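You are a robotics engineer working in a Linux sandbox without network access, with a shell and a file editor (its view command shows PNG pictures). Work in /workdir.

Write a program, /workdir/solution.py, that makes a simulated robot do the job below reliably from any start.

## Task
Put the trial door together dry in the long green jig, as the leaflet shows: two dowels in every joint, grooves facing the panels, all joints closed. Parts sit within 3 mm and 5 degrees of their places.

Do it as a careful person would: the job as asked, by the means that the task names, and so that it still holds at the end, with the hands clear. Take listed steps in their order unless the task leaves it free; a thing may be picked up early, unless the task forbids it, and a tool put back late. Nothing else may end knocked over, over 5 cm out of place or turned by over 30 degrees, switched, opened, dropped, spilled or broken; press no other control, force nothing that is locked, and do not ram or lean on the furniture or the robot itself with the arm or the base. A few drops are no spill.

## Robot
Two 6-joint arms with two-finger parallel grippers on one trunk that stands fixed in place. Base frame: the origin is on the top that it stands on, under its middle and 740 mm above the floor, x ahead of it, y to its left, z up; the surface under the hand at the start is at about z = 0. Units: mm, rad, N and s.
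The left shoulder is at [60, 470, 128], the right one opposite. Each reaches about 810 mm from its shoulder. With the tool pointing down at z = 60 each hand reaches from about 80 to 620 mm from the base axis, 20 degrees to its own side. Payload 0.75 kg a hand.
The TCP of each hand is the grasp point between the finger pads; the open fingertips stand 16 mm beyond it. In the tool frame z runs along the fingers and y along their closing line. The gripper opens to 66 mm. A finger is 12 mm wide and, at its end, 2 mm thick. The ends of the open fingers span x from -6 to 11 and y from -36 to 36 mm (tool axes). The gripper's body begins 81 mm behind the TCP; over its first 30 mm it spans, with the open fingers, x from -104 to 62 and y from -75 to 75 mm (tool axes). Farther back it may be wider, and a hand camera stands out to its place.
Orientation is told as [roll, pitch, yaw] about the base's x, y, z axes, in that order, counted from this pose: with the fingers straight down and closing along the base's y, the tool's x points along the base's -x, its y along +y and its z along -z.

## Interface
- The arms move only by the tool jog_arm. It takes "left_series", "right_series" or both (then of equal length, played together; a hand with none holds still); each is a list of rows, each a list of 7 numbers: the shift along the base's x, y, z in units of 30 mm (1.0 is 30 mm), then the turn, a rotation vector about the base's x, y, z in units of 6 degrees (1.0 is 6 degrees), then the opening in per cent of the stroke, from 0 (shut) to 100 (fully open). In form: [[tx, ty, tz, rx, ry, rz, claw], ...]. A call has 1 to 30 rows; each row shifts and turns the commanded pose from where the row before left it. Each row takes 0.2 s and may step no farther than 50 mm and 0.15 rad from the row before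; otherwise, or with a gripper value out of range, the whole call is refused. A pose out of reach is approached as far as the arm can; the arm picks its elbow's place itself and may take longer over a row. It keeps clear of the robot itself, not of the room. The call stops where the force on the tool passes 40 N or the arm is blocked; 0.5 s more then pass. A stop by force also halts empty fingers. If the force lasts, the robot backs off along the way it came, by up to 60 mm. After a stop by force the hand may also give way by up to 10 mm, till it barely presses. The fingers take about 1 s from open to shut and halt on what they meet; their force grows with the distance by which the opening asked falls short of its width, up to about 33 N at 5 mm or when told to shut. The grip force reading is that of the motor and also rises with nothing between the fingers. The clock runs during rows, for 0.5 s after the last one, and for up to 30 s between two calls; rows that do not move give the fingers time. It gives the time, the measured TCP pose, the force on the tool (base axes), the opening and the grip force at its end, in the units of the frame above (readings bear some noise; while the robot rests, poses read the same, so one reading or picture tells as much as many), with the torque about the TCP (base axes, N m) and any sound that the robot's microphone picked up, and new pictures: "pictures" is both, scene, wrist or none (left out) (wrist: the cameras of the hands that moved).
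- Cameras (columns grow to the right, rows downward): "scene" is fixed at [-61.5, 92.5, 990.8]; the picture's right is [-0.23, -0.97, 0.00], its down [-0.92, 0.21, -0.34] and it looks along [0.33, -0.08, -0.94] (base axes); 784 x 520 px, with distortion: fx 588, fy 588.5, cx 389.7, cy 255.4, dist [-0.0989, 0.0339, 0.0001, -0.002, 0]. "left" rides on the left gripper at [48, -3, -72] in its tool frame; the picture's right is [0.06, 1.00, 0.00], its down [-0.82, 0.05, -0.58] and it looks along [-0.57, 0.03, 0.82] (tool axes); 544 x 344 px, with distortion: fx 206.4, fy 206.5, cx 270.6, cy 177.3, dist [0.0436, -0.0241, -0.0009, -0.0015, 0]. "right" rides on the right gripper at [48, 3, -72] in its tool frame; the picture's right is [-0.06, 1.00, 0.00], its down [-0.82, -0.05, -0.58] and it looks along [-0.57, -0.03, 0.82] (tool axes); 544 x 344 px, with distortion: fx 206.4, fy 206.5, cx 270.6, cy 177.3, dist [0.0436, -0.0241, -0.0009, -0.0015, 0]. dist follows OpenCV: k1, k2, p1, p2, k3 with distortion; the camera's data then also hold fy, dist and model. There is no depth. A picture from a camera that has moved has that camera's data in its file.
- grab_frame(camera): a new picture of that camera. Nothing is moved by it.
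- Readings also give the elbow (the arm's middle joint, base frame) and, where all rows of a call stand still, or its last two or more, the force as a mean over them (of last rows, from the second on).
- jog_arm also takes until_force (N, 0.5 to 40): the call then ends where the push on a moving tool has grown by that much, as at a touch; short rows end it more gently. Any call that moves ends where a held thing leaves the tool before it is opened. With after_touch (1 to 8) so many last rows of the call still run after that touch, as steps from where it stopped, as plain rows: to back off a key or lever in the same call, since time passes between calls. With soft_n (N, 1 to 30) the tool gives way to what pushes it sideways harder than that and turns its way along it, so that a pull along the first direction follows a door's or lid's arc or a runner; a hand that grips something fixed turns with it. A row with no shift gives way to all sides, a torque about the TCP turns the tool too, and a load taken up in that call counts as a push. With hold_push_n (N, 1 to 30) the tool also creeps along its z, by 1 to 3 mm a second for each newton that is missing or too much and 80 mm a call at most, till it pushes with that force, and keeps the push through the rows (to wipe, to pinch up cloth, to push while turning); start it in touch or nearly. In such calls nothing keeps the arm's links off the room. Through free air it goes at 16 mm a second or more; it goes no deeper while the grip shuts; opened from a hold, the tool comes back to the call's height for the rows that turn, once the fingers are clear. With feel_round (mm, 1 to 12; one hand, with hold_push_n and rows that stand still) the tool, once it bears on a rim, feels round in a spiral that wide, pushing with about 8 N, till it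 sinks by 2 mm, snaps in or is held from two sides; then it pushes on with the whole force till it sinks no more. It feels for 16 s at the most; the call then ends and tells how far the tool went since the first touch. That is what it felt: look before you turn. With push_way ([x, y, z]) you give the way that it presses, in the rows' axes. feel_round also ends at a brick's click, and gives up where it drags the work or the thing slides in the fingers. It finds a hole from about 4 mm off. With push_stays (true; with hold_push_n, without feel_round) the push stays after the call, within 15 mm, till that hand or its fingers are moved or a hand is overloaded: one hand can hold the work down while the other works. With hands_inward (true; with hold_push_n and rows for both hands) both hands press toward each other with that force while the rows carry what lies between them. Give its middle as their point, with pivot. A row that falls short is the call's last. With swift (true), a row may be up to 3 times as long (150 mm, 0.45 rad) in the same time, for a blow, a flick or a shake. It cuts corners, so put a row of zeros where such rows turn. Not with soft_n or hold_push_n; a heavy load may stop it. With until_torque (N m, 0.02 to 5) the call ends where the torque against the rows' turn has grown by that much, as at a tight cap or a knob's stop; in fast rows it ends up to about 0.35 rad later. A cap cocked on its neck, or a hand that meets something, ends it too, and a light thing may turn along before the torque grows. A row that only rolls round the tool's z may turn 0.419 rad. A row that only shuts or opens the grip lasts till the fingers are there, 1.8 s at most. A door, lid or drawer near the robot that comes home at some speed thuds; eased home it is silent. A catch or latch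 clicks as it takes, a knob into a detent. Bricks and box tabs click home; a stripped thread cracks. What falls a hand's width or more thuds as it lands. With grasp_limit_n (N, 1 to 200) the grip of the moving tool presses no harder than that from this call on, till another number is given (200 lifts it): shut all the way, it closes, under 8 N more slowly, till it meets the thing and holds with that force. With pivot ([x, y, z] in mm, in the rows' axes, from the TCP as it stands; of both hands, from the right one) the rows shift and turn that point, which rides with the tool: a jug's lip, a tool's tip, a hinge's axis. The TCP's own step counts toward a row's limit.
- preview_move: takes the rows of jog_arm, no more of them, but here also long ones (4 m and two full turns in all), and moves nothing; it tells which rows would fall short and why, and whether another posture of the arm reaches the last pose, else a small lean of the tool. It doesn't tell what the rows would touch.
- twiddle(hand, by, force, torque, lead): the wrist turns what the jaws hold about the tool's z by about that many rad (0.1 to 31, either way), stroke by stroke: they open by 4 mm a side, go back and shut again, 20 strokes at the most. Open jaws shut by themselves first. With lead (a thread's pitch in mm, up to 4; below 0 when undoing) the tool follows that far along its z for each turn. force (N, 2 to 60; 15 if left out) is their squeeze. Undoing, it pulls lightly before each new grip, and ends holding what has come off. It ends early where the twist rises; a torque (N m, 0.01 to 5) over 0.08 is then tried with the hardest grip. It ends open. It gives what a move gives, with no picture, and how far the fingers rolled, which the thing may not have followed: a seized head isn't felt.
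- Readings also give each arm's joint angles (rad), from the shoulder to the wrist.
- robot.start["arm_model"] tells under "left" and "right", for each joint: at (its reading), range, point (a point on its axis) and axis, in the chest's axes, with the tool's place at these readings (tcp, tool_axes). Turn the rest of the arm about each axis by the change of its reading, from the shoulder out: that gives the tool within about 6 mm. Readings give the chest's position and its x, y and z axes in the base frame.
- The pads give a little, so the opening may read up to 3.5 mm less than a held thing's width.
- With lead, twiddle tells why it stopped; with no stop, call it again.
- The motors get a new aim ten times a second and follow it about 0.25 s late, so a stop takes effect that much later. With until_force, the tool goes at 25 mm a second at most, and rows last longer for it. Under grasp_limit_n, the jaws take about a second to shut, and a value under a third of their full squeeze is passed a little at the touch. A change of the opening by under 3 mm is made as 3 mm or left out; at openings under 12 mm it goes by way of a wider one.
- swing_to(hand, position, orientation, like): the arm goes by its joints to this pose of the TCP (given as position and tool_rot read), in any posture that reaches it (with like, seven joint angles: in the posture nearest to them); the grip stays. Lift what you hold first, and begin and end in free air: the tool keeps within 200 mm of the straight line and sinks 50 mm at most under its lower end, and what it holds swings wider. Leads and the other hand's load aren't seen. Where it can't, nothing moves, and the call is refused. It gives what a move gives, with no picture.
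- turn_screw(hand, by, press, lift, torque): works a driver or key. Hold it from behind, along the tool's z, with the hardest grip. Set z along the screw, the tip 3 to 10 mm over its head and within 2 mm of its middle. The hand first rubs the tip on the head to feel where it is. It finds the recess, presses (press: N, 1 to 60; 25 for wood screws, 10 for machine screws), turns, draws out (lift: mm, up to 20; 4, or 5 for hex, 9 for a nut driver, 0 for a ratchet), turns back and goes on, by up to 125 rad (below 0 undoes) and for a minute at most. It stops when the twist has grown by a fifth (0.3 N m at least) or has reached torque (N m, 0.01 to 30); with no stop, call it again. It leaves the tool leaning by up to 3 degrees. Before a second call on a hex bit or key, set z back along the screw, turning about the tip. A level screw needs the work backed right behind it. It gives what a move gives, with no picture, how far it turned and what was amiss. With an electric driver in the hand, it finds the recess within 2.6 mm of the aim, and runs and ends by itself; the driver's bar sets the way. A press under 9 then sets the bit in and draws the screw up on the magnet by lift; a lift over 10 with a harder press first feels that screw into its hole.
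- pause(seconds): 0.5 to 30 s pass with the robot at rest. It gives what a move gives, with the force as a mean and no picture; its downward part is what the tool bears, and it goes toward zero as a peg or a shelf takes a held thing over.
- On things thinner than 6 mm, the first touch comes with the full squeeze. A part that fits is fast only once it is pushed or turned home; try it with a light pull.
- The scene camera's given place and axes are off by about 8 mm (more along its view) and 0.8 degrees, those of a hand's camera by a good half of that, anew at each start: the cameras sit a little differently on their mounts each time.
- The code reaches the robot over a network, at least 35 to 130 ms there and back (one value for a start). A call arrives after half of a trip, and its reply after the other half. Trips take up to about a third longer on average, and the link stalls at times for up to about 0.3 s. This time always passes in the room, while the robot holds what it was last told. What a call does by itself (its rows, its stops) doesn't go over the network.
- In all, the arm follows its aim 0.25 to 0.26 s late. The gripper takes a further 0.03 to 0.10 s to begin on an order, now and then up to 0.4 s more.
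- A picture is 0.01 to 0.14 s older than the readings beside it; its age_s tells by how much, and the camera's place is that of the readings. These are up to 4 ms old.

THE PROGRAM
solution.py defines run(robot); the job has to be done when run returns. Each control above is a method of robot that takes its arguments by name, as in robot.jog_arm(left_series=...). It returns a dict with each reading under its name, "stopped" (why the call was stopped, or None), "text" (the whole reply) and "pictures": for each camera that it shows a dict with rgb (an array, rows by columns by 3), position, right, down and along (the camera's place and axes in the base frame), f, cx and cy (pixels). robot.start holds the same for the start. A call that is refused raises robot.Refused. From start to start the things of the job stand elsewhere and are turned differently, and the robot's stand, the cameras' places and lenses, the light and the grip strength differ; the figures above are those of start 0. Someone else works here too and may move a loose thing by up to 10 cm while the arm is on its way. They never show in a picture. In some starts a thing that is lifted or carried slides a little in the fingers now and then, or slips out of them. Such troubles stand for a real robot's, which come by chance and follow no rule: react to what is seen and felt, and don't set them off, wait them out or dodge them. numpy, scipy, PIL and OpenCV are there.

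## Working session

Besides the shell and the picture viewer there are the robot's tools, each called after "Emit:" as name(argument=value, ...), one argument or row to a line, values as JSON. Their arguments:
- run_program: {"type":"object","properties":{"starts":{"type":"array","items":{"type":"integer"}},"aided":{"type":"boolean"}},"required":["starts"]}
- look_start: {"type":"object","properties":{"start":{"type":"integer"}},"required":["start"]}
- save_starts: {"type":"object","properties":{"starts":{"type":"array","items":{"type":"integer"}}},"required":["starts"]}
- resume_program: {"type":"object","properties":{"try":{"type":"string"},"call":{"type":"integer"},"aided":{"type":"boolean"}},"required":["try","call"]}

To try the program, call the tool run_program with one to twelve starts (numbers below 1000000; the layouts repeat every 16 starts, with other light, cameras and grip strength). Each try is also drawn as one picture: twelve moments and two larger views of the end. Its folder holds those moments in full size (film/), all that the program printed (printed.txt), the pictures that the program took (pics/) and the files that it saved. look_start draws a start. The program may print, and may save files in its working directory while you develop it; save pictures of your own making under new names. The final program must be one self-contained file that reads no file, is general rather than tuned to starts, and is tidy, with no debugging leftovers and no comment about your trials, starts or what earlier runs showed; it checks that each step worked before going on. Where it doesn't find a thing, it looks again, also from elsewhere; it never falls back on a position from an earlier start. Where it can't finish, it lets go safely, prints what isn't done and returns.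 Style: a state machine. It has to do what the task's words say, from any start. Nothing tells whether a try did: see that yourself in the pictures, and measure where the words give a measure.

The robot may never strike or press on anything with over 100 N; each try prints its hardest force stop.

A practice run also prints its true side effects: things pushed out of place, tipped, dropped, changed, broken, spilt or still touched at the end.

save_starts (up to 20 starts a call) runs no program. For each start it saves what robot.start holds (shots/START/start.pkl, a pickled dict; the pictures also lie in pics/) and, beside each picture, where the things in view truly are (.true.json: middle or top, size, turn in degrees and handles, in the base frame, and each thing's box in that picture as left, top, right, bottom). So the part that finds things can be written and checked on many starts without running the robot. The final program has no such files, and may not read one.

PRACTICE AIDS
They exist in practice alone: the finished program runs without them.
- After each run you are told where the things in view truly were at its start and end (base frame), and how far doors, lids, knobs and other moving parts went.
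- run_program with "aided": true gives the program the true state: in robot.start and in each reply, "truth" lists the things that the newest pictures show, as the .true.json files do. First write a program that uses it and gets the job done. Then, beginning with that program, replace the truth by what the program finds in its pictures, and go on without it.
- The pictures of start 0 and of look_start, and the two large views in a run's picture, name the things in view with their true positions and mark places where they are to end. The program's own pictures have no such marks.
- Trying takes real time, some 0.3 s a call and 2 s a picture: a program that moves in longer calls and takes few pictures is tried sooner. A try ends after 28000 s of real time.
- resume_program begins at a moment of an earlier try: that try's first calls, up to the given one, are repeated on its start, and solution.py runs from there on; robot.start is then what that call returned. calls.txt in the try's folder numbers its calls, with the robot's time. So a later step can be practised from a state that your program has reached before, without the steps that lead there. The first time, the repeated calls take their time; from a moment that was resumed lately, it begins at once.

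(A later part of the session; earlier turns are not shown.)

```bash
cd /workdir && cat src/f_job.py
```

```text
# ----------------------------------------------------------------------------------- the job

HOME = {"left": pose((350, 460, 300), pointing(-45)), "right": pose((340, -540, 300), pointing(60))}
SLIDE_HEIGHT = 27.0  # above its seat, at which a part is slid onto its neighbour
APPROACH = 13.0  # the gap up to which a part is carried before it is aimed by sight

# How far a part is likely to shift and turn, in its own axes, from one look to the next.
HELD_PLAY = (0.01, 0.12, 0.2, 0.003, 0.0005, 0.0003)
SEATED_PLAY = {LOWER_RAIL: (0.01, 0.06, 0.02, 1e-4, 3e-4, 2e-5), DOWEL: (0.005, 0.005, 0.01, 1e-4, 1e-4, 0),
               STILE: (0.01, 0.01, 0.04, 0.001, 0.003, 3e-4), MUNTIN: (0.01, 0.01, 0.04, 0.001, 0.003, 3e-4),
               PANEL: (0.02, 0.1, 0.1, 0.001, 0.003, 2e-4), UPPER_RAIL: (0.3, 0.1, 0.2, 0.001, 0.002, 0.001)}

# Where the left hand looks round from, counted from the jig's middle, with heading and tilt.  The right mirrors it.
OUTLOOKS = (((-40, 170, 260), 0, 0), ((60, 290, 290), -90, 0), ((-10, 170, 270), 50, 0), ((-80, 130, 140), 0, 20),
            ((-30, 150, 120), -70, 0), ((0, 170, 200), -90, 30), ((110, 190, 260), -20, 0))


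class Piece:
    """A place in the door: what goes there, on which piece it sits and where, and which hand puts it there."""

    def __init__(self, name, shape, hand, support, seat, sideways=0):
        self.name, self.shape, self.hand, self.support, self.seat = name, shape, hand, support, seat
        self.sideways = sideways  # it is slid in from the left (1) or right (-1), so that groove and panel meet
        self.body, self.grip, self.setbacks = None, None, 0
        self.entry = {LOWER_RAIL: JIG_TOP - JIG_FLOOR, PANEL: GROOVE_DEEP, UPPER_RAIL: DOWEL_LONG - UPRIGHT_BORE,
                      DOWEL: support and support.shape.size[2] - seat[2, 3]}.get(shape, DOWEL_LONG - RAIL_BORE)


def leaflet(jig, first_side):
    """The pieces in the leaflet's order.

    Uprights and panels, whose order is free, begin on the given side.  The uprights come up once
    more before the top rail, to be checked for leaning.
    """
    rail = Piece("bottom rail", LOWER_RAIL, "left", jig, pose(JIG_FLOOR * Z))
    groove = RAIL_HIGH - GROOVE_DEEP
    filling = [Piece("right stile", STILE, "left", rail, pose((0, JOINTS[2], RAIL_HIGH))),
               Piece("right panel", PANEL, "right", rail, pose((0, JOINTS[2] / 2, groove))),
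               Piece("muntin", MUNTIN, "left", rail, pose((0, JOINTS[1], RAIL_HIGH))),
               Piece("left panel", PANEL, "right", rail, pose((0, JOINTS[0] / 2, groove))),
               Piece("left stile", STILE, "left", rail, pose((0, JOINTS[0], RAIL_HIGH)) @ HALF_TURN)]
    lower, upper = [], []
    for upright, hand in zip(filling[::-2], ("left", "left", "right")):
        for y in sorted(HOLES, reverse=hand == "right"):
            bore = pose(upright.seat[:3, 3] + y * Y)
            lower.append(Piece("dowel under the " + upright.name, DOWEL, hand, rail, raised(bore, -RAIL_BORE)))
            upper.append(Piece("dowel in the " + upright.name, DOWEL, hand, upright,
                               inv(upright.seat) @ raised(bore, UPRIGHT_LONG - UPRIGHT_BORE)))
    top = Piece("top rail", UPPER_RAIL, "right", rail, pose((RAIL_HIGH + UPRIGHT_LONG) * Z))
    filling = filling[::-SIDE[first_side]]
    for piece in filling[1:]:
        piece.sideways = -SIDE[first_side]
    return [rail, *lower, *filling, *upper, *filling[::2], top]


class Job:
    """The state machine.  Each state is a method that returns the name of the next one."""

    def __init__(self, robot):
        self.rig = Rig(robot)
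        self.world = self.rig.world
        self.state, self.watched = "survey", {}
        self.todo, self.done = [], []
        self.jig = self.rack = self.piece = self.part = self.hand = None

    def run(self):
        while self.state:
            if self.state != 'take_stock': save(self, '%s %s t=%.0f' % (self.state, self.piece and self.piece.name, self.rig.reply['time_s']))
            try:
                self.state = getattr(self, self.state)()
            except Trouble as trouble:
                log('TROUBLE', self.state, trouble)
                self.failed, self.trouble, self.state = self.state, trouble, "recover"

    # -- looking

    def outlooks(self, hand):
        middle, side = self.world.place(self.jig)[:3, 3] * (1, 1, 0), SIDE[hand]
        return [pose(middle + np.multiply(place, (1, side, 1)), pointing(heading * side, tilt))
                for place, heading, tilt in OUTLOOKS]

    def look(self, cameras, spread, about, others=()):
        """Takes pictures and fits the things in them, the part last.  Tells the share of its outline that is found."""
        world, pictures = self.world, [self.rig.picture(camera) for camera in cameras]
        shares = [agreement(world, pictures, body) for body in (self.jig, self.rack)]
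        for body in others:
            shares.append(track(world, pictures, body, SEATED_PLAY[body.shape], 0 * Z))
        shares.append(track(world, pictures, self.part, spread, about))
        log('  look', np.round(shares, 2)); save(self)
        return shares[-1]

    def watch(self, hand, target, other_poses):
        """Puts a hand's camera where it sees a point from the front, out of the other arm's way."""
        world, side = self.world, SIDE[hand]
        space = Space(self.rig, hand, other_poses=[world.tool(OTHER[hand]), *other_poses], opening=66.0)
        last, there = self.watched.get(hand, (np.inf, None))
        if norm(target - last) < 30 and span(world.tool(hand), there) < 15 and space.room(there) > 10:
            return
        views = product((180, 210, 250, 300, 360), (45, 33, 57, 22, 70, 12), (72, 60, 82, 48), (12, 34))
        for distance, swing, slant, dip in sorted(views, key=lambda v: v[0] + 2 * abs(v[1] - 45) + 2 * abs(v[2] - 72)):
            heading = (swing - 90) * side
            sight, axes = pointing(heading, slant)[:, 2] * distance, pointing(heading, slant - dip)
            T = pose(target - sight - axes @ world.mount[hand].value[:3, 3], axes)
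            if space.room(T, 5) > 20 and world.cast(target - sight, sight[None])[0][0] > 1 - 45 / distance:
                log('  watch', hand, distance, swing, slant, dip)
                self.rig.arms[hand].opening, self.watched[hand] = 66.0, (target, T)
                return self.rig.travel(hand, T)
        raise Trouble("there is no place to watch from")

    def make_way(self, hand, poses):
        """Sends the other arm home if it is in the way of these poses."""
        other = OTHER[hand]
        if Space(self.rig, other, floor=0.0, ignore=self.world.bodies, other_poses=poses).room(self.world.tool(other)) < 15:
            self.rig.travel(other, HOME[other])

    # -- the piece in hand

    def seat(self, piece=None):
        piece = piece or self.piece
        return self.world.place(piece.support.body) @ piece.seat

    def plumb(self, piece=None):
        """A piece's seat if the door stood exactly upright on its bottom rail."""
        piece = piece or self.piece
        return self.plumb(piece.support) @ piece.seat if piece.support.shape in (STILE, MUNTIN) else self.seat(piece)

    def hover(self, gap):
        """The part's pose at a gap from where it first meets the door."""
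        side = self.piece.sideways
        if not side:
            return self.seat() @ pose((self.piece.entry + gap) * Z)
        return self.seat() @ pose((0, side * (gap + 4), SLIDE_HEIGHT + 2)) @ turn(-3.5 * DEG * side * X, self.lip())

    def poised(self):
        """The pose from which the shoulder alone lowers the part to where it enters the door."""
        way = self.rig.effects(self.hand, self.in_tool())[:, 1]
        gap = np.clip(self.height() - self.piece.entry, 4, 5.5)
        sunk = 3.5 if (self.piece.shape, self.piece.support.shape) == (DOWEL, LOWER_RAIL) else 0.5
        return shifted(self.seat() @ pose((self.piece.entry - sunk) * Z), way / way[2] * (gap + sunk))

    def lip(self):
        """The point of the part that first meets the door."""
        return -self.piece.sideways * self.piece.shape.size[1] / 2 * Y

    def in_tool(self, point=(0, 0, 0)):
        return apply(self.part.place.value, point)

    def pinch(self):
        """The point of the part that lies between the fingers."""
        return apply(inv(self.world.place(self.part)) @ self.world.tool(self.hand), FINGERTIP - 4 * Z) * (0, 1, 1)

    def neighbours(self):
        """The seated bodies round the present piece's place, from the bottom up."""
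        piece = self.piece
        return [p.body for p in dict.fromkeys(self.done) if p is not piece and (p.shape, piece.shape) != (DOWEL, DOWEL)
                and abs((inv(self.seat()) @ self.seat(p))[1, 3]) < (p.shape.size[1] + piece.shape.size[1]) / 2 + 20]

    def miss(self, goal, point=(0, 0, 0)):
        """By how much a point of the part, and its axes, are off a pose, in the jig's axes."""
        off = difference(self.world.place(self.part) @ pose(point), goal @ pose(point))
        return (off.reshape(2, 3) @ self.world.place(self.jig)[:3, :3]).ravel()

    def height(self):
        return self.miss(self.seat())[2]

    def pinched(self):
        return abs(self.rig.width(self.hand) - self.piece.shape.size[0] + 1) < 2.2

    def tool_for(self, place):
        return place @ inv(self.part.place.value)

    def look_at_door(self, slack=1.0):
        """Fits the seated part and its neighbours, which may have been pushed a little, from both hands."""
        spread = np.multiply(slack, SEATED_PLAY[self.piece.shape])
        return self.look([OTHER[self.hand], self.hand], spread, 0 * Z, self.neighbours())

    def look_at_load(self, slack=1.0, alone=False):
        """Fits the held part, which may have slid in the fingers."""
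        if not self.pinched():
            raise Trouble("the part has left the hand")
        cameras, others = ([self.hand], []) if alone else ([OTHER[self.hand], self.hand], self.neighbours())
        return self.look(cameras, np.multiply(slack, HELD_PLAY), self.pinch(), others)

    def nudge(self, goal, point, limits):
        """Moves the part unseen till it should be within limits of a pose."""
        for _ in range(4):
            if (np.abs(self.miss(goal(), point)) < limits).all():
                return
            self.rig.nudge(self.hand, self.tool_for(goal()), self.in_tool(point), limits)
            log('   nudge', fd(self.miss(goal(), point)))

    def settle(self, goal, point, leeway):
        """Moves the part till it is seen near a pose, which is reckoned anew after each look."""
        _, long, high = self.piece.shape.size
        limits = np.r_[leeway, 1.5, min(3 / long, 2.5 / high, 0.025), min(2.5 / high, 0.025), min(1.6 / long, 0.025)]
        for attempt in range(6):
            self.nudge(goal, point, limits)
            self.look_at_load()
            log('  align', fd(self.miss(goal(), point)))
            if (np.abs(self.miss(goal(), point)) < limits * (1.1 + 0.15 * attempt)).all():
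                return
        raise Trouble("the part cannot be brought into line")

    def bring(self, goal, point, leeway):
        """Moves the empty hand straight to a pose, till a point of it is within so much of its place."""
        self.rig.go(self.hand, goal, step=7)
        for _ in range(5):
            if (np.abs(apply(goal, point) - apply(self.world.tool(self.hand), point)) < leeway).all():
                return
            self.rig.nudge(self.hand, goal, point, (*leeway, 0.025, 0.025, 0.025))

    def close_on(self, place):
        """Grips the part, taking it to be at this place."""
        rig, world, hand = self.rig, self.world, self.hand
        self.bring(place @ self.piece.grip, FINGERTIP, (0.8, 0.8, 1))
        rig.jaws(hand, 0.0)
        log('  width', rig.width(hand), rig.reply[hand + '_gripper_force'])
        if not self.pinched():
            raise Trouble("the fingers did not close on the part")
        held, pinch = inv(world.tool(hand)) @ world.place(self.part), self.pinch()
        held = turn(np.cross(held[:3, 0], Y * np.sign(held[1, 0])), apply(held, pinch)) @ held
        held[1, 3] -= apply(held, pinch)[1]
        world.put(self.part, hand, held, (0.3, 0.4, 0.4, 0.01, 0.01, 0.008), pinch)

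    def choose_grip(self, hand, sources):
        """One of the part's poses, and a pose of the tool in its axes that suits it there and at its seat."""
        shape, side, places = self.piece.shape, SIDE[hand], (self.hover(APPROACH), self.seat())
        space = Space(self.rig, hand, 5.0, [self.part], [HOME[OTHER[hand]]], shape.size[0] + 16)
        facing = HALF_TURN if self.seat()[0, 0] < 0 else np.eye(4)
        depths = {DOWEL: (11,), LOWER_RAIL: (13,)}.get(shape, (20, 16, 12))
        offsets = [y for y in (0, 5, -5, 15, 30, 40, 46) if abs(y) < max(shape.size[1] / 2 - 12, 1)]
        best, least = (None, None), np.inf
        for depth, offset, tilt in product(depths, offsets, range(0, 63, 3)):
            cost = tilt + abs(offset) - depth
            grip = facing @ pose((0, offset * side, shape.size[2] - depth), pointing(-90 * side, tilt)) @ pose(-FINGERTIP)
            if cost >= least or (shape.distance(apply(grip, HAND_BALLS[:, :3])) < HAND_BALLS[:, 3] + 3).any():
                continue
            cost += 2 * max(48 - inverse(hand, places[0] @ grip)[2] / DEG, 0)
            later = min(space.room(place @ grip, 7) for place in places)
            for source in sources:
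                room = min(later, *(space.room(raised(source @ grip, up), 4) for up in (0, 25, 50)))
                if room > -1 and cost + 4 * max(5 - room, 0) < least:
                    best, least = (source, grip), cost + 4 * max(5 - room, 0)
                    log('  grip', hand, depth, offset, tilt, round(room, 1), round(inverse(hand, places[0] @ grip)[2] / DEG))
        return best

    # -- states

    def survey(self):
        """Finds the jig and the rack, and learns the arms' errors while the hands look round."""
        rig, world = self.rig, self.world
        for hand in SIDE:
            if world.tool(hand)[2, 3] < 280:
                rig.play({hand: [raised(rig.arms[hand].aim, up) for up in (20, 40, 60)]})
            rig.swing(hand, inverse(hand, HOME[hand]))
        scene, *pictures = (rig.picture(camera) for camera in ("scene", *SIDE))
        self.jig, self.rack = (find_standing(world, [scene], [shape], spread=(10, 30, 1.5, 0.002, 0.002, 0.05))[0]
                               for shape in (JIG, RACK))
        self.rack.shape = FULL_RACK
        for body in (self.jig, self.rack):
            if world.place(body)[0, 0] < 0:
                world.turn_about(body)
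        for count in range(len(OUTLOOKS)):
            rig.free_move({hand: rig.line(hand, [self.outlooks(hand)[count]]) for hand in SIDE})
            for hand in SIDE:
                picture = rig.picture(hand)
                if count == 0:
                    world.see_fingers(picture)
                    world.mask(picture)
< truncated lines 271-325 >
..."choose"

    def choose(self):
        """Picks the next piece, a part for it, and the way to grip that part."""
        world = self.world
        if not self.todo:
            return "finish"
        self.piece = piece = self.todo[0]
        self.part, self.hand = piece.body, piece.hand
        if piece.body:
            return "revisit"
        spare = [b for b in world.bodies if b.shape is piece.shape and b.bearer in (None, self.rack)]
        if not spare:
            return "search"
        self.part = max(spare, key=lambda b: world.place(b)[:3, 1] @ self.seat()[:3, 1] if piece.shape is STILE else
                        world.place(b)[1, 3] * (SIDE[piece.hand] if piece.shape is DOWEL else 1))
        source = world.place(self.part)
        sources = [source] + [source @ HALF_TURN] * (piece.shape is not STILE)
        for hand in (piece.hand, OTHER[piece.hand]):
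            source, piece.grip = self.choose_grip(hand, sources)
            if source is not None:
                if source is not sources[0]:
                    world.turn_about(self.part)
                self.hand = piece.hand = hand
                return "reach"
        raise Trouble("there is no way to grip the part")

    def reach(self):
        """Brings the open hand over the part and looks at it from close by."""
        rig, world, hand, part, grip = self.rig, self.world, self.hand, self.part, self.piece.grip
        self.make_way(hand, [raised(world.place(part) @ grip, up) for up in (0, 60)] + [self.hover(APPROACH) @ grip])
        rig.arms[hand].opening = part.shape.size[0] + 16
        rig.travel(hand, raised(world.place(part) @ grip, 45))
        play = {DOWEL: SEATED_PLAY[DOWEL], PANEL: (0.5, 0.3, 0.3, 0.001, 0.004, 0.004)}
        share = self.look([hand], play.get(part.shape, (0.3, 0.3, 0.05, 3e-4, 0.001, 0.002)), 0 * Z)
        if share < (0.2 if part.shape is DOWEL else 0.55):
            raise Trouble("the part is not where it was")
        return "grasp"

    def grasp(self):
        """Grips the part and lifts it straight out of its holder, and clear of the leaflet."""
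        rig, hand = self.rig, self.hand
        self.close_on(self.world.place(self.part))
        start, space = self.world.tool(hand), Space(rig, hand)
        for up in range(55, 200, 15):
            if space.gaps(raised(start, up))[:len(FIXTURES)].min() > 10 or space.room(raised(start, up + 15)) < -100:
                break
        rig.go(hand, raised(start, 36), step=6)
        rig.go(hand, raised(start, up))
        self.look_at_load(2, alone=True)
        log('  held', up, fd(difference(self.piece.grip @ self.part.place.value, np.eye(4))))
        return "carry"

    def carry(self):
        """Takes the part to the door, and the other hand to where it can watch."""
        poses = [self.tool_for(self.hover(APPROACH)), self.tool_for(self.seat())]
        self.make_way(self.hand, poses)
        self.rig.travel(self.hand, poses[0])
        self.rig.relax(self.hand)
        self.watch(OTHER[self.hand], apply(self.hover(0), self.lip()), poses)
        self.look_at_load(2)
        log('  held', fd(difference(self.piece.grip @ self.part.place.value, np.eye(4))))
        return "slide" if self.piece.sideways else "poise"

    def slide(self):
        """Slides the part's lower end onto its neighbour; as the hand goes on, the upper end follows."""
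        rig, hand, lip = self.rig, self.hand, self.lip()
        self.settle(lambda: self.hover(5), lip, (0.9, 1.5))
        path = rig.line(hand, [self.tool_for(self.hover(-9))], step=0.35)
        rig.sweep(hand, path, self.in_tool(lip), (2.8, 0))
        lifted, top = pose(SLIDE_HEIGHT * Z), lip + 150 * Z
        log('  slid', fd(self.miss(self.seat() @ lifted, lip)), rig.force(hand))
        self.look_at_load(3)
        log('  slid', fd(self.miss(self.seat() @ lifted, lip)))
        goal = self.seat() @ lifted @ turn(0.6 * self.miss(self.seat())[3] * X, top)
        rig.sweep(hand, rig.line(hand, [self.tool_for(goal @ pose(unit(lip)))], step=0.7), self.in_tool(top), (1, 0))
        self.look_at_load(3)
        log('  swung', fd(self.miss(self.seat() @ lifted, lip)), fd(self.miss(self.seat() @ lifted, top)), rig.force(hand))
        return "poise"

    def poise(self):
        """Aims the part at its seat; a part that has been slid on is guided by its neighbour."""
        across, along = {LOWER_RAIL: (0.8, 1), PANEL: (0.5, 1.2), DOWEL: (0.45, 0.45)}.get(self.piece.shape, (0.6, 0.6))
        self.settle(self.poised, 0 * Z, (1.3 if self.piece.sideways else across, along))
        return "lower"

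    def lower(self):
        """Lowers the part onto the door, and rocks it there till it enters."""
        rig, hand, piece = self.rig, self.hand, self.piece
        rig.sweep(hand, rig.sink(hand, self.in_tool(), self.height() - piece.entry + 3), self.in_tool())
        log('  lower', fd(self.miss(self.seat())), rig.force(hand))
        for sway in (0, 1.2, 2.0):
            rig.sweep(hand, rig.sink(hand, self.in_tool(), 0.5), self.in_tool(), (sway, sway), 4 if sway else 6)
            log('  lower', sway, fd(self.miss(self.seat())), rig.force(hand))
            if self.height() < piece.entry - 1.8:
                return "push"
        raise Trouble("the part does not enter")

    def push(self):
        """Pushes the part on as far as the grip allows, and stands an upright straight."""
        rig, hand, shape = self.rig, self.hand, self.piece.shape
        if shape is DOWEL:
            rig.sweep(hand, rig.sink(hand, FINGERTIP, 0.5), FINGERTIP, force=8)
        for _ in range(4 * (shape is not DOWEL)):
            before = self.height()
            if before < 1.5:
                break
            path = rig.line(hand, [self.tool_for(raised(self.seat(), max(before - 4, 0)))], step=1)
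            rig.sweep(hand, path, FINGERTIP, (0, 1 if shape is PANEL else 2), 4 if shape is PANEL else 7)
            log('  pushed', fd(self.miss(self.seat())), fd(self.miss(self.seat(), self.pinch()))[:2], rig.force(hand))
            if self.height() > before - 1:
                break
        rig.relax(hand)
        if shape in (STILE, MUNTIN):
            self.look_at_load(2)
            log('  seen', fd(self.miss(self.seat())))
            self.nudge(lambda: raised(self.seat(), self.height()), self.pinch(), (0.7, 1, 3, 0.05, 0.05, 0.05))
        return "release"

    def release(self):
        rig, world, hand, piece = self.rig, self.world, self.hand, self.piece
        height = max(self.height(), 0)
        rig.jaws(hand, piece.shape.size[0] + 14)
        spread = {DOWEL: (0.15, 0.15, 0.5, 0.01, 0.01, 1e-4), LOWER_RAIL: (0.15, 0.8, 0.5 + height, 0.002 + height / 200, 0.003, 0.001),
                  PANEL: (0.3, 1.5, 3, 0.01, 0.012, 0.004)}.get(piece.shape, (0.2, 0.25, 3, 0.008, 0.012, 0.005))
        world.put(self.part, piece.support.body, raised(piece.seat, height), spread)
        piece.body = self.part
        rig.go(hand, raised(world.tool(hand), 20 if piece.shape is DOWEL else 34), step=10)
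        if piece.shape is DOWEL and piece.support.shape is not LOWER_RAIL:
            log('  stands', self.look_at_door(), fd(self.miss(self.seat())))
        return "press" if piece.shape in (DOWEL, UPPER_RAIL) else "check"

    def press(self):
        """Presses the part home with the fingertips."""
        shape = self.piece.shape
        spots = [(y, 0) for y in ((0,) if shape is not UPPER_RAIL else JOINTS)]
        if shape is UPPER_RAIL:
            spots = [(JOINTS[2], 6), (JOINTS[0], 3)] + spots[::-1]
        for y, height in spots:
            top = np.array([0, y, shape.size[2]])
            self.bear_on(top, self.touch(top), height)
        return "check"

    def touch(self, spot):
        """Sets the fingertips on a point of the part, as steeply as they can reach it.  Tells their point of touch."""
        rig, world, shape = self.rig, self.world, self.piece.shape
        top = apply(raised(self.seat(), self.height()) if shape is DOWEL else world.place(self.part), spot)
        for tilt, hand in product(range(0, 60, 3), (self.hand, OTHER[self.hand])[:1 + bool(spot[1])]):
            tip = FINGERTIP + X * min(tilt / 2, 3.5 if shape is DOWEL else 5)
            goal = pose(top + 4 * Z, pointing(-90 * SIDE[hand], tilt)) @ pose(-tip)
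            if inverse(hand, goal)[2] > 50 * DEG:
                break
        self.hand = hand
        if span(world.tool(hand), goal) > 45:
            self.make_way(hand, [goal, raised(goal, 40)])
            rig.travel(hand, raised(goal, 15))
        rig.jaws(hand, 7.0 if shape.size[0] == THICK else 0.0)
        way = rig.effects(hand, tip)[:3, 1]
        self.bring(pose(4 * (way / way[2] - Z)) @ goal, tip, (0.6, 0.8 if shape is DOWEL else 1.5, 1.5))
        rig.sweep(hand, rig.sink(hand, tip, (apply(world.tool(hand), tip) - top)[2]), tip)
        return tip

    def bear_on(self, spot, tip, wanted):
        """Presses harder and harder till a point of the part is down to a height, or sinks no more near its seat.

        The fingertips sway so that the dowels do not jam, and steer so that the door stays plumb.
        """
        rig, world, hand, shape = self.rig, self.world, self.hand, self.piece.shape
        seen = apply(self.seat() if shape is DOWEL else world.place(self.part), spot)
        plumb = apply(self.plumb(), spot)
        aim = np.append((apply(world.tool(hand), tip) + plumb - seen)[:2], apply(self.seat(), spot)[2])
        off, drift, home = apply(world.tool(hand), tip) - aim, np.zeros(2), False
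        for force in (10, 14, 18, 21, 24, *[26 + min(self.piece.setbacks, 3)] * 7):
            before, stray = off[2], off[:2] - np.clip(off[:2], -0.4, 0.4)
            path = [rig.steer(hand, tip, np.append(-np.clip(stray, -2, 2) - drift * force, -0.5))]
            rig.sweep(hand, path, tip, (0.8, 1.1) if shape is DOWEL else (0, 1.6), force)
            off = apply(world.tool(hand), tip) - aim
            drift = np.clip(drift + 0.5 * (off[:2] - np.clip(off[:2], -0.7, 0.7)) / force, -0.2, 0.2)
            log('  press', hand, round(tip[0], 1), spot[1], force, off, rig.force(hand))
            home = off[2] < wanted + 0.8 or (before - 0.35 < off[2] < 3 and force > 15)
            if home:
                break
        if off[2] > -3.5:
            rig.sweep(hand, [rig.steer(hand, tip, np.append(-np.clip(off[:2], -2, 2) - drift * 5, 0))], tip, force=5)
            self.part.place.value = raised(self.part.place.value, max(off[2] - 0.5, 0) * (not home or wanted > 0) - self.height())
        rig.relax(hand)
        log('  left at', apply(world.tool(hand), tip) - aim)
        rig.sweep(hand, rig.sink(hand, tip, -8), tip)
        rig.go(hand, raised(world.tool(hand), 12 + max(before - off[2], 0) * (off[2] < -3.5)), step=8)
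        if off[2] < -3.5:
            raise Trouble("the fingers found nothing to press on")
        if not home:
            raise Trouble("the part does not go home")

    def revisit(self):
        """Brings both hands back to a piece that is already in the door."""
        rig, hand = self.rig, self.hand
        poses = [raised(self.seat() @ self.piece.grip, up) for up in (45, 0)]
        self.make_way(hand, poses)
        rig.arms[hand].opening = self.piece.shape.size[0] + 20
        rig.travel(hand, poses[0])
        self.watch(OTHER[hand], apply(self.seat(), self.piece.shape.size[2] * Z / 3), poses)
        self.world.loosen(self.part, (0.1, 0.1, 0.5, 0.002, 0.012, 0.002))
        return "check"

    def check(self):
        """Measures how the part sits."""
        piece = self.piece
        share = 1 if piece.shape is DOWEL else self.look_at_door()
        off = self.miss(self.seat(), piece.shape.size[2] * Z)
        log('  RESULT', piece.name, fd(off), round(share, 2))
        if share < 0.4:
            raise Trouble("the part is not seen in its place")
        if off[2] + abs(off[3]) * piece.shape.size[1] / 2 > (2.5 if piece.shape is PANEL else 1.8):
            raise Trouble("the part is not home")
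        if piece.shape in (STILE, MUNTIN) and abs(off[0]) > 3:
            raise Trouble("the part leans")
        self.done.append(self.todo.pop(0))
        piece.setbacks = 0
        return "choose"

    def regrip(self):
        """Closes the fingers where the seated part ought to stand."""
        self.close_on(raised(self.seat(), self.height()))
        return "push"

    def recover(self):
        """Backs out of a step that went wrong, and picks the state to go on from."""
        rig, world, hand, piece = self.rig, self.world, self.hand, self.piece
        if piece is None or piece.setbacks >= 5:
            return "give_up"
        piece.setbacks += 1
        if self.failed == "press":
            rig.go(hand, raised(world.tool(hand), 10), step=5)
            self.look_at_door()
            return "press" if piece.setbacks < 3 else "give_up"
        if self.failed == "check":
            return "press" if "home" in str(self.trouble) and piece.shape is not LOWER_RAIL else "regrip"
        if self.part and self.part.bearer == hand and self.pinched():
            if self.failed in ("slide", "poise", "lower"):
                up = SLIDE_HEIGHT if piece.sideways else piece.entry + 6
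                rig.go(hand, raised(world.tool(hand), up - self.height()), step=4)
                self.look_at_load(3)
                if not piece.sideways or (self.failed == "lower" and piece.setbacks % 3):
                    return "poise"
                rig.go(hand, self.tool_for(self.hover(APPROACH)), step=4)
            return "carry"
        rig.jaws(hand, piece.shape.size[0] + 16)
        if self.failed in ("grasp", "regrip"):
            rig.go(hand, raised(world.tool(hand), 45), step=10)
        return "revisit" if piece.body and self.part.bearer != hand else "search" if piece.shape is not DOWEL and piece.setbacks < 3 else "give_up"

    def search(self):
        """Looks for the part anew, from more and more places."""
        rig, world, pictures = self.rig, self.world, []
        if self.part in world.bodies:
            world.bodies.remove(self.part)
        self.part = self.piece.body = None
        for outlooks in ((0, 1), (2, 6)):
            for hand in SIDE:
                for T in [self.outlooks(hand)[k] for k in outlooks] + [HOME[hand]]:
                    if Space(rig, hand, opening=66.0).room(T) > 20:
                        rig.arms[hand].opening = 66.0
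                        rig.travel(hand, T)
                        pictures.append(rig.picture(hand))
            pictures.append(rig.picture("scene"))
            found = find_standing(world, pictures, [self.piece.shape])
            rig.take(rig.reply)
            if found:
                return "choose"
        raise Trouble("the part cannot be found")

    def give_up(self):
        print("Not done:", self.todo[0].name, "-", self.trouble)

    def finish(self):
        for hand in SIDE:
            self.rig.travel(hand, HOME[hand])


def run(robot):
    Job(robot).run()
```

```bash
cd /workdir && sed -n 265,330p src/f_job.py
```

```text
            rig.free_move({hand: rig.line(hand, [self.outlooks(hand)[count]]) for hand in SIDE})
            for hand in SIDE:
                picture = rig.picture(hand)
                if count == 0:
                    world.see_fingers(picture)
                    world.mask(picture)
                if count in (0, 3) and hand == "left":
                    for body in (self.jig, self.rack):
                        world.loosen(body, (1, 8, 0.5, 0.001, 0.001, 0.003))
                fits = [world.observe(picture, body) for body in (self.jig, self.rack)]
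                log('  look', hand, ' '.join('%.2f/%d' % x for x in fits))
                pictures += [picture] * bool(world.tool(hand)[2, 3] > 230)
        self.pictures = [world.mask(picture) for picture in pictures]
        # The row of dowels also fits one place along.
        places, scores = [self.rack.place.value @ pose(k * RACK_PITCH * Y) for k in range(-2, 3)], []
        for self.rack.place.value in places:
            scores.append(agreement(world, self.pictures, self.rack, need=np.inf))
        self.rack.place.value = places[int(np.argmax(scores))]
        log('rack', np.round(scores, 2))
        world.fade(world.scene, 1.0, np.diag(np.repeat([3, 0.003], 3) ** 2))
        for body in (self.jig, self.rack):
            world.observe(scene, body)
        self.pictures.append(scene)
        rig.take(rig.reply)
        return "take_stock"

    def take_stock(self):
        """Finds the parts, and tells the rails apart by their bores and the uprights by their grooves."""
        rig, world, pictures = self.rig, self.world, self.pictures
        rails = find_standing(world, pictures, [UPPER_RAIL, LOWER_RAIL], 2)
        uprights = find_standing(world, pictures, [ANY_UPRIGHT], 3)
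        find_standing(world, pictures, [PANEL], 2)
        floor = RAIL_HIGH - GROOVE_DEEP
        bores = [min(shade(world, pictures, rail, [(0, y + d, floor) for d in HOLES], 8 * Y) for y in JOINTS)
                 for rail in rails]
        rails[int(np.argmin(bores))].shape = LOWER_RAIL
        rig.take(rig.reply)
        top = np.mean([apply(world.place(body), UPRIGHT_LONG * Z) for body in uprights], 0)
        for place, heading, tilt in (((0, -45, 50), 60, 0), ((0, 10, 50), -90, 25)):
            rig.travel("left", pose(top + place, pointing(heading, tilt)))
            pictures.append(rig.picture("left"))
            world.observe(pictures[-1], self.jig)
        world.bodies = [body for body in world.bodies if body not in uprights]
        uprights = find_standing(world, pictures, [ANY_UPRIGHT], 3)
        ends = np.array([[shade(world, pictures, body, [(0, y, UPRIGHT_LONG - z) for z in range(10, 100, 10)], 4.5 * X)
                          for y in (WIDE / 2, -WIDE / 2)] for body in uprights])
        log('bores', np.round(bores, 2), 'ends', np.round(ends, 2).tolist())
        for body, (ahead, behind) in zip(uprights, ends):
            body.shape = MUNTIN if max(ahead, behind) == ends.max(1).min() else STILE
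            if behind < ahead:
                world.turn_about(body)
        rig.take(rig.reply)
        log('jig', fmt(world.place(self.jig)), [world.errors[h][0].value / DEG for h in SIDE])
        log('\n'.join('%s %s' % (b.shape.size, fmt(inv(world.place(self.jig)) @ world.place(b))) for b in world.bodies[1:]))
        self.rack.shape, self.pictures = RACK, []
        for y, *_ in FULL_RACK.pegs:
            world.add(DOWEL, pose((0, y, RACK_FLOOR)), (0.2, 0.2, 0.3, 0.005, 0.005, 1e-4), self.rack)
        jig = Piece("jig", JIG, None, None, np.eye(4))
        jig.body = self.jig
        self.todo = leaflet(jig, "left" if world.place(self.jig)[1, 3] > 62 else "right")
        return "choose"

    def choose(self):
        """Picks the next piece, a part for it, and the way to grip that part."""
        world = self.world
        if not self.todo:
```

```bash
cd /workdir && cat src/e_motion.py
```

```text
# ------------------------------------------------------------------------------------ motion

class Trouble(Exception):
    """A step did not go as it should."""


# What stands fixed round the station, as poses and half sizes: the camera's post, the walls on the left
# and behind the bench, and the two leaflets as far forward as they may lean.
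FIXTURES = [(pose((0, 0, 400)), (25, 25, 400)), (pose((300, 700, 400)), (900, 90, 900)),
            (pose((760, 0, 400)), (90, 1200, 900))]
FIXTURES += [(pose((465, y, 0), rot(Y * 31 * DEG)) @ pose((50, 0, 150)), (50, 290, 150)) for y in (40, -780)]
ROW_UNITS = np.repeat([30, 6 * DEG], 3)
LEVERS = np.array([450, 450, 350, 220, 220, 180])  # about how far the hand goes as each joint turns


def joint_line(start, end, step):
    return list(np.linspace(start, end, int(norm((end - start) * LEVERS) / step) + 2)[1:])


class Space:
    """The room that an arm and its load have among the things and beside the other arm."""

    def __init__(self, rig, hand, floor=36.0, ignore=(), other_poses=(), opening=None):
        world, other = rig.world, OTHER[hand]
        self.hand, self.floor, self.opening = hand, floor, opening or max(rig.width(hand), rig.arms[hand].opening)
        boxes = FIXTURES + [(world.place(b) @ pose(b.shape.limits.mean(0)), b.shape.size / 2)
                            for b in world.bodies if b.bearer != hand and b not in ignore]
        self.frames, self.halves = inv([T for T, _ in boxes]), np.array([half for _, half in boxes])
        self.other = np.vstack([arm_balls(other, inverse(other, T), rig.width(other))
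                                for T in other_poses or [world.tool(other)]])
        self.load = np.zeros((0, 4))
        for body in world.bodies:
            if body.bearer == hand:
                radius, (low, high) = body.shape.size[0] / 2, body.shape.limits
                grid = [np.linspace(a + radius, b - radius, 1 + int((b - a) / 18)) for a, b in zip(low, high)]
                centres = apply(body.place.value, np.stack(np.meshgrid(*grid), -1).reshape(-1, 3))
                self.load = np.c_[centres, np.full(len(centres), radius)]

    def gaps(self, T, spare=0.0):
        """The arm's gap to each obstacle at a pose of the tool; the last is far below zero if it is out of reach."""
        q = inverse(self.hand, T)
        balls = np.vstack([arm_balls(self.hand, q, self.opening), np.c_[apply(T, self.load[:, :3]), self.load[:, 3]]])
        centres, radii = balls[:, :3], balls[:, 3]
        local = centres @ self.frames[:, :3, :3].transpose(0, 2, 1) + self.frames[:, None, :3, 3]
        things = box_distance(local, self.halves[:, None])
        arm = (cdist(centres, self.other[:, :3]) - self.other[:, 3]).min(1) - 10
        gaps = (np.vstack([things, arm, centres[:, 2] - self.floor]) - radii).min(1)
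        return np.append(gaps, 1000 if comfortable(self.hand, q, spare) else -1000)

    def room(self, T, spare=0.0):
        return self.gaps(T, spare).min()

    def route(self, start, goal, margin=18.0):
        """Waypoints of a short way that keeps a margin, which may shrink toward what is near the way's ends."""
        random, ends = np.random.default_rng(0), [(T, self.gaps(T)) for T in (start, goal)]

        def free(q):
            T, wanted = forward(self.hand, q)[0], margin
            for end, gaps in ends:
                way = span(T, end)
                wanted = np.minimum(wanted, np.r_[gaps[:-1] - 2 + 0.08 * way, gaps[-1] if way < 50 else margin])
            return np.allclose(inverse(self.hand, T), q) and (self.gaps(T) >= wanted).all()

        def grow(tree, aim):
            branch = min(tree, key=lambda path: norm((path[-1] - aim) * LEVERS))
            steps = list(takewhile(free, joint_line(branch[-1], aim, 12)))
            tree += [branch + steps[:count] for count in (len(steps) // 2, len(steps)) if count]
            return branch + steps

        roots = np.array([inverse(self.hand, T) for T in (start, goal)])
        trees, aim, paths = [[[root]] for root in roots], roots[1], [None, None]
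        for attempt in range(1500):
            first = attempt % 2
            paths[first] = grow(trees[first], aim)
            paths[1 - first] = grow(trees[1 - first], paths[first][-1])
            if np.allclose(paths[0][-1], paths[1][-1]):
                break
            share = np.clip(random.uniform(-0.5, 1.5), 0, 1)
            aim = (1 - share, share) @ roots + random.normal(0, random.choice((25, 60, 150)), 6) / LEVERS
        else:
            raise Trouble("there is no free way")
        way = paths[0] + paths[1][-2::-1]
        for _ in range(80 * bool(attempt)):
            a, b = sorted(random.choice(len(way), 2, replace=False))
            shortcut = joint_line(way[a], way[b], 12)
            if len(shortcut) < b - a and all(map(free, random.permutation(shortcut))):
                way[a + 1:b + 1] = shortcut
        return [forward(self.hand, q)[0] for q in way[:0:-2][::-1]]


class Arm:
    """The commanded state of an arm, and the dead band that friction gives each of its joints."""

    SCATTER = DEG * np.array([0.08, 0.12, 0.14, 0.09, 0.11, 0.1])  # of where each joint stops
    GIVE = DEG / np.array([3000, 4000, 8000, 1200, 1500, 1000])  # of each joint, for a torque of 1 N mm

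    def __init__(self, hand, reply):
        self.hand, self.aim, self.opening = hand, read_pose(reply, hand), 66.0
        self.leads = np.array([(-0.1, -0.2, -0.77, -0.13, -0.35, -0.11), (0.12, 0.8, 0.27, 0.18, 0.21, 0.11)]) * DEG

    def lead(self, q, ways):
        """By how much the command has to lead joints that move these ways, or that are to stay put."""
        reach = norm((apply(forward(self.hand, q)[0], -80 * Z) - shoulder(self.hand))[:2])
        back, forth = self.leads - np.outer((0.0052, 0.00245), np.eye(6)[1]) * reach * DEG
        return (forth + back) / 2 + np.sign(ways) * (forth - back) / 2

    def learn(self, q, travel):
        miss = np.clip(inverse(self.hand, self.aim) - q - self.lead(q, travel), -0.4 * DEG, 0.4 * DEG)
        self.leads += miss * (travel != 0) * (0.12 + np.outer((-0.06, 0.06), np.sign(travel)))

    def commands(self, q, postures, strain):
        """Commanded poses that take the joints through postures, and each joint's last stretch of travel."""
        aims, travel = [self.aim], np.zeros(6)
        for count, posture in enumerate(postures, 1):
            change = posture - q
            moves = np.abs(change) > np.where(change * travel > 0, 0.0, 0.04 * DEG)
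            travel = np.where(moves, change + travel * (change * travel > 0), travel)
            q = q + change * moves
            aims += straight(aims[-1], forward(self.hand, q + self.lead(q, travel) + strain * min(count / 3, 1))[0], 31)
        return aims[1:] + aims[-1:], travel

    def rows(self, aims):
        rows = []
        for aim in aims:
            step = np.round(difference(aim, self.aim) / ROW_UNITS, 3)
            rows.append([*map(float, step), float(np.clip(self.opening / 0.66, 0, 100))])
            self.aim = shifted(self.aim, step * ROW_UNITS)
        return rows


class Rig:
    """The robot, moved in true poses: its errors, as far as the world knows them, are allowed for."""

    def __init__(self, robot):
        self.robot, self.reply = robot, robot.start
        self.arms = {h: Arm(h, self.reply) for h in SIDE}
        told = {name: Picture(name, data, self.reply).told for name, data in self.reply["pictures"].items()}
        self.world = World(told["scene"], {h: inv(read_pose(self.reply, h)) @ told[h] for h in SIDE},
                           {h: read_posture(self.reply, h) for h in SIDE})

    def take(self, reply):
        self.reply = reply
        for hand in SIDE:
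            self.world.moved(hand, read_posture(reply, hand))

    def width(self, hand):
        return self.reply[hand + "_grip_width"]

    def force(self, hand):
        return np.array(self.reply.get(hand + "_mean force", self.reply[hand + "_ft_force"]))

    def picture(self, camera):
        data = self.robot.grab_frame(camera=camera)["pictures"][camera]
        return self.world.mask(Picture(camera, data, self.reply))

    def play(self, aims, **options):
        """Sends commanded poses, one for each row.  Tells whether the call was cut short."""
        count = max(map(len, aims.values()))
        for first in range(0, count, 30):
            series = {h + "_series": self.arms[h].rows((a + a[-1:] * count)[first:min(first + 30, count)])
                      for h, a in aims.items()}
            self.take(self.robot.jog_arm(**series, **options))
            if self.reply["stopped"] or "out of reach" in self.reply["text"]:
                return True
        return False

    def swing(self, hand, command):
        """Gives the joints a command outright, which leaves the commanded pose exactly known."""
        aim = forward(hand, command)[0]
        angles = Rotation.from_matrix(aim[:3, :3] @ TOOL_DOWN).as_euler("xyz")
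        self.take(self.robot.swing_to(hand=hand, position=aim[:3, 3].tolist(), orientation=angles.tolist(),
                                      like=np.insert(command, 2, 0).tolist()))
        self.arms[hand].aim = aim

    def relax(self, hand):
        """Lets an arm stay where it is without pushing."""
        q = self.world.q[hand]
        try:
            self.swing(hand, q + self.arms[hand].lead(q, 0))
        except self.robot.Refused:
            log('  RELAX REFUSED')
            self.arms[hand].aim = read_pose(self.reply, hand)

    def follow(self, paths, strain=0.0):
        """Takes one arm or both through lists of joint readings; a strain of the joints makes it push."""
        plans = {hand: self.arms[hand].commands(self.world.q[hand], path, strain) for hand, path in paths.items()}
        if self.play({hand: aims for hand, (aims, _) in plans.items()}):
            for hand in paths:
                self.relax(hand)
            raise Trouble("a move was cut short")
        return {hand: travel for hand, (_, travel) in plans.items()}

    def free_move(self, paths):
        for hand, travel in self.follow(paths).items():
            log('    lead', hand, np.sign(travel), (inverse(hand, self.arms[hand].aim) - self.world.q[hand] - self.arms[hand].lead(self.world.q[hand], travel)) / DEG)
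            self.arms[hand].learn(self.world.q[hand], travel)

    def line(self, hand, waypoints, step=24.0):
        """Joint readings along straight lines through true poses."""
        poses = [self.world.tool(hand)]
        for goal in waypoints:
            poses += straight(poses[-1], goal, step)
        return np.array([inverse(hand, T) - self.world.joint_error(hand) for T in poses[1:]])

    def go(self, hand, *waypoints, step=24.0):
        self.free_move({hand: self.line(hand, waypoints, step)})

    def travel(self, hand, goal):
        """Goes to a pose by a way that is clear of everything known."""
        self.go(hand, *Space(self, hand).route(self.world.tool(hand), goal))

    def effects(self, hand, point):
        """The shift of a point that rides with the tool, and the turn, that each joint gives."""
        tool, axes = forward(hand, self.world.q[hand] + self.world.joint_error(hand))
        return adjoint(pose(-apply(tool, point))) @ axes

    def nudge(self, hand, goal, point, limits):
        """A fine move by only those joints that are worth their scatter, judged at a point of the tool."""
        wanted = np.r_[difference(goal @ pose(point), self.world.tool(hand) @ pose(point)) / limits, np.zeros(6)]
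        effects = np.r_[self.effects(hand, point) / np.reshape(limits, (6, 1)), np.eye(6) / (6 * DEG)]
        choices = []
        for used in list(product((0, 1), repeat=6))[1:]:
            change = np.linalg.lstsq(effects * used, wanted, rcond=1e-9)[0] * used
            left = np.abs(effects @ change - wanted)
            choices.append((norm(np.maximum(left, 8 * left - 4))**2 + norm(effects * used * Arm.SCATTER)**2, change))
        q, change = self.world.q[hand], min(choices, key=lambda choice: choice[0])[1]
        run_up = -0.4 * DEG * np.sign(change) * (np.abs(change) < 0.2 * DEG)  # a joint sticks at shorter steps
        self.free_move({hand: [q + run_up] * 2 * int(run_up.any()) + joint_line(q, q + change, 8)})

    def sink(self, hand, point, depth):
        """Joint readings that lower a point of the tool by the shoulder alone, so that it cannot stray."""
        q = self.world.q[hand]
        return joint_line(q, q - np.eye(6)[1] * depth / self.effects(hand, point)[2, 1], 3)

    def steer(self, hand, point, shift):
        """Joint readings that shift a point of the tool a little by the shoulder and the wrist, which rub least."""
        joints = np.eye(6)[:, [1, 3, 4, 5]]
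        return self.world.q[hand] + joints @ np.linalg.solve(self.effects(hand, point)[[0, 1, 2, 5]] @ joints, [*shift, 0])

    def sweep(self, hand, path, point, sway=(0, 0), force=0.0):
        """Follows a path in touch and bears down, while the wrist sways a point of the tool along x and y."""
        effects = self.effects(hand, point)
        path = [*path] + [path[-1]] * (28 - len(path) if any(sway) else 5 * bool(force))
        k = np.arange(1, len(path) + 1)[:, None]
        figure = np.sin(k * (1.1, 0.75)) * np.minimum(np.minimum(k, k[::-1] - 1) / 6, 1) * sway
        path += np.pad(figure @ inv(effects[[0, 1, 5], 3:]).T[:2], ((0, 0), (3, 0)))
        self.follow({hand: path}, -effects[2] * Arm.GIVE * force)

    def jaws(self, hand, opening):
        self.arms[hand].opening = opening
        self.play({hand: [self.arms[hand].aim] * 3})
```

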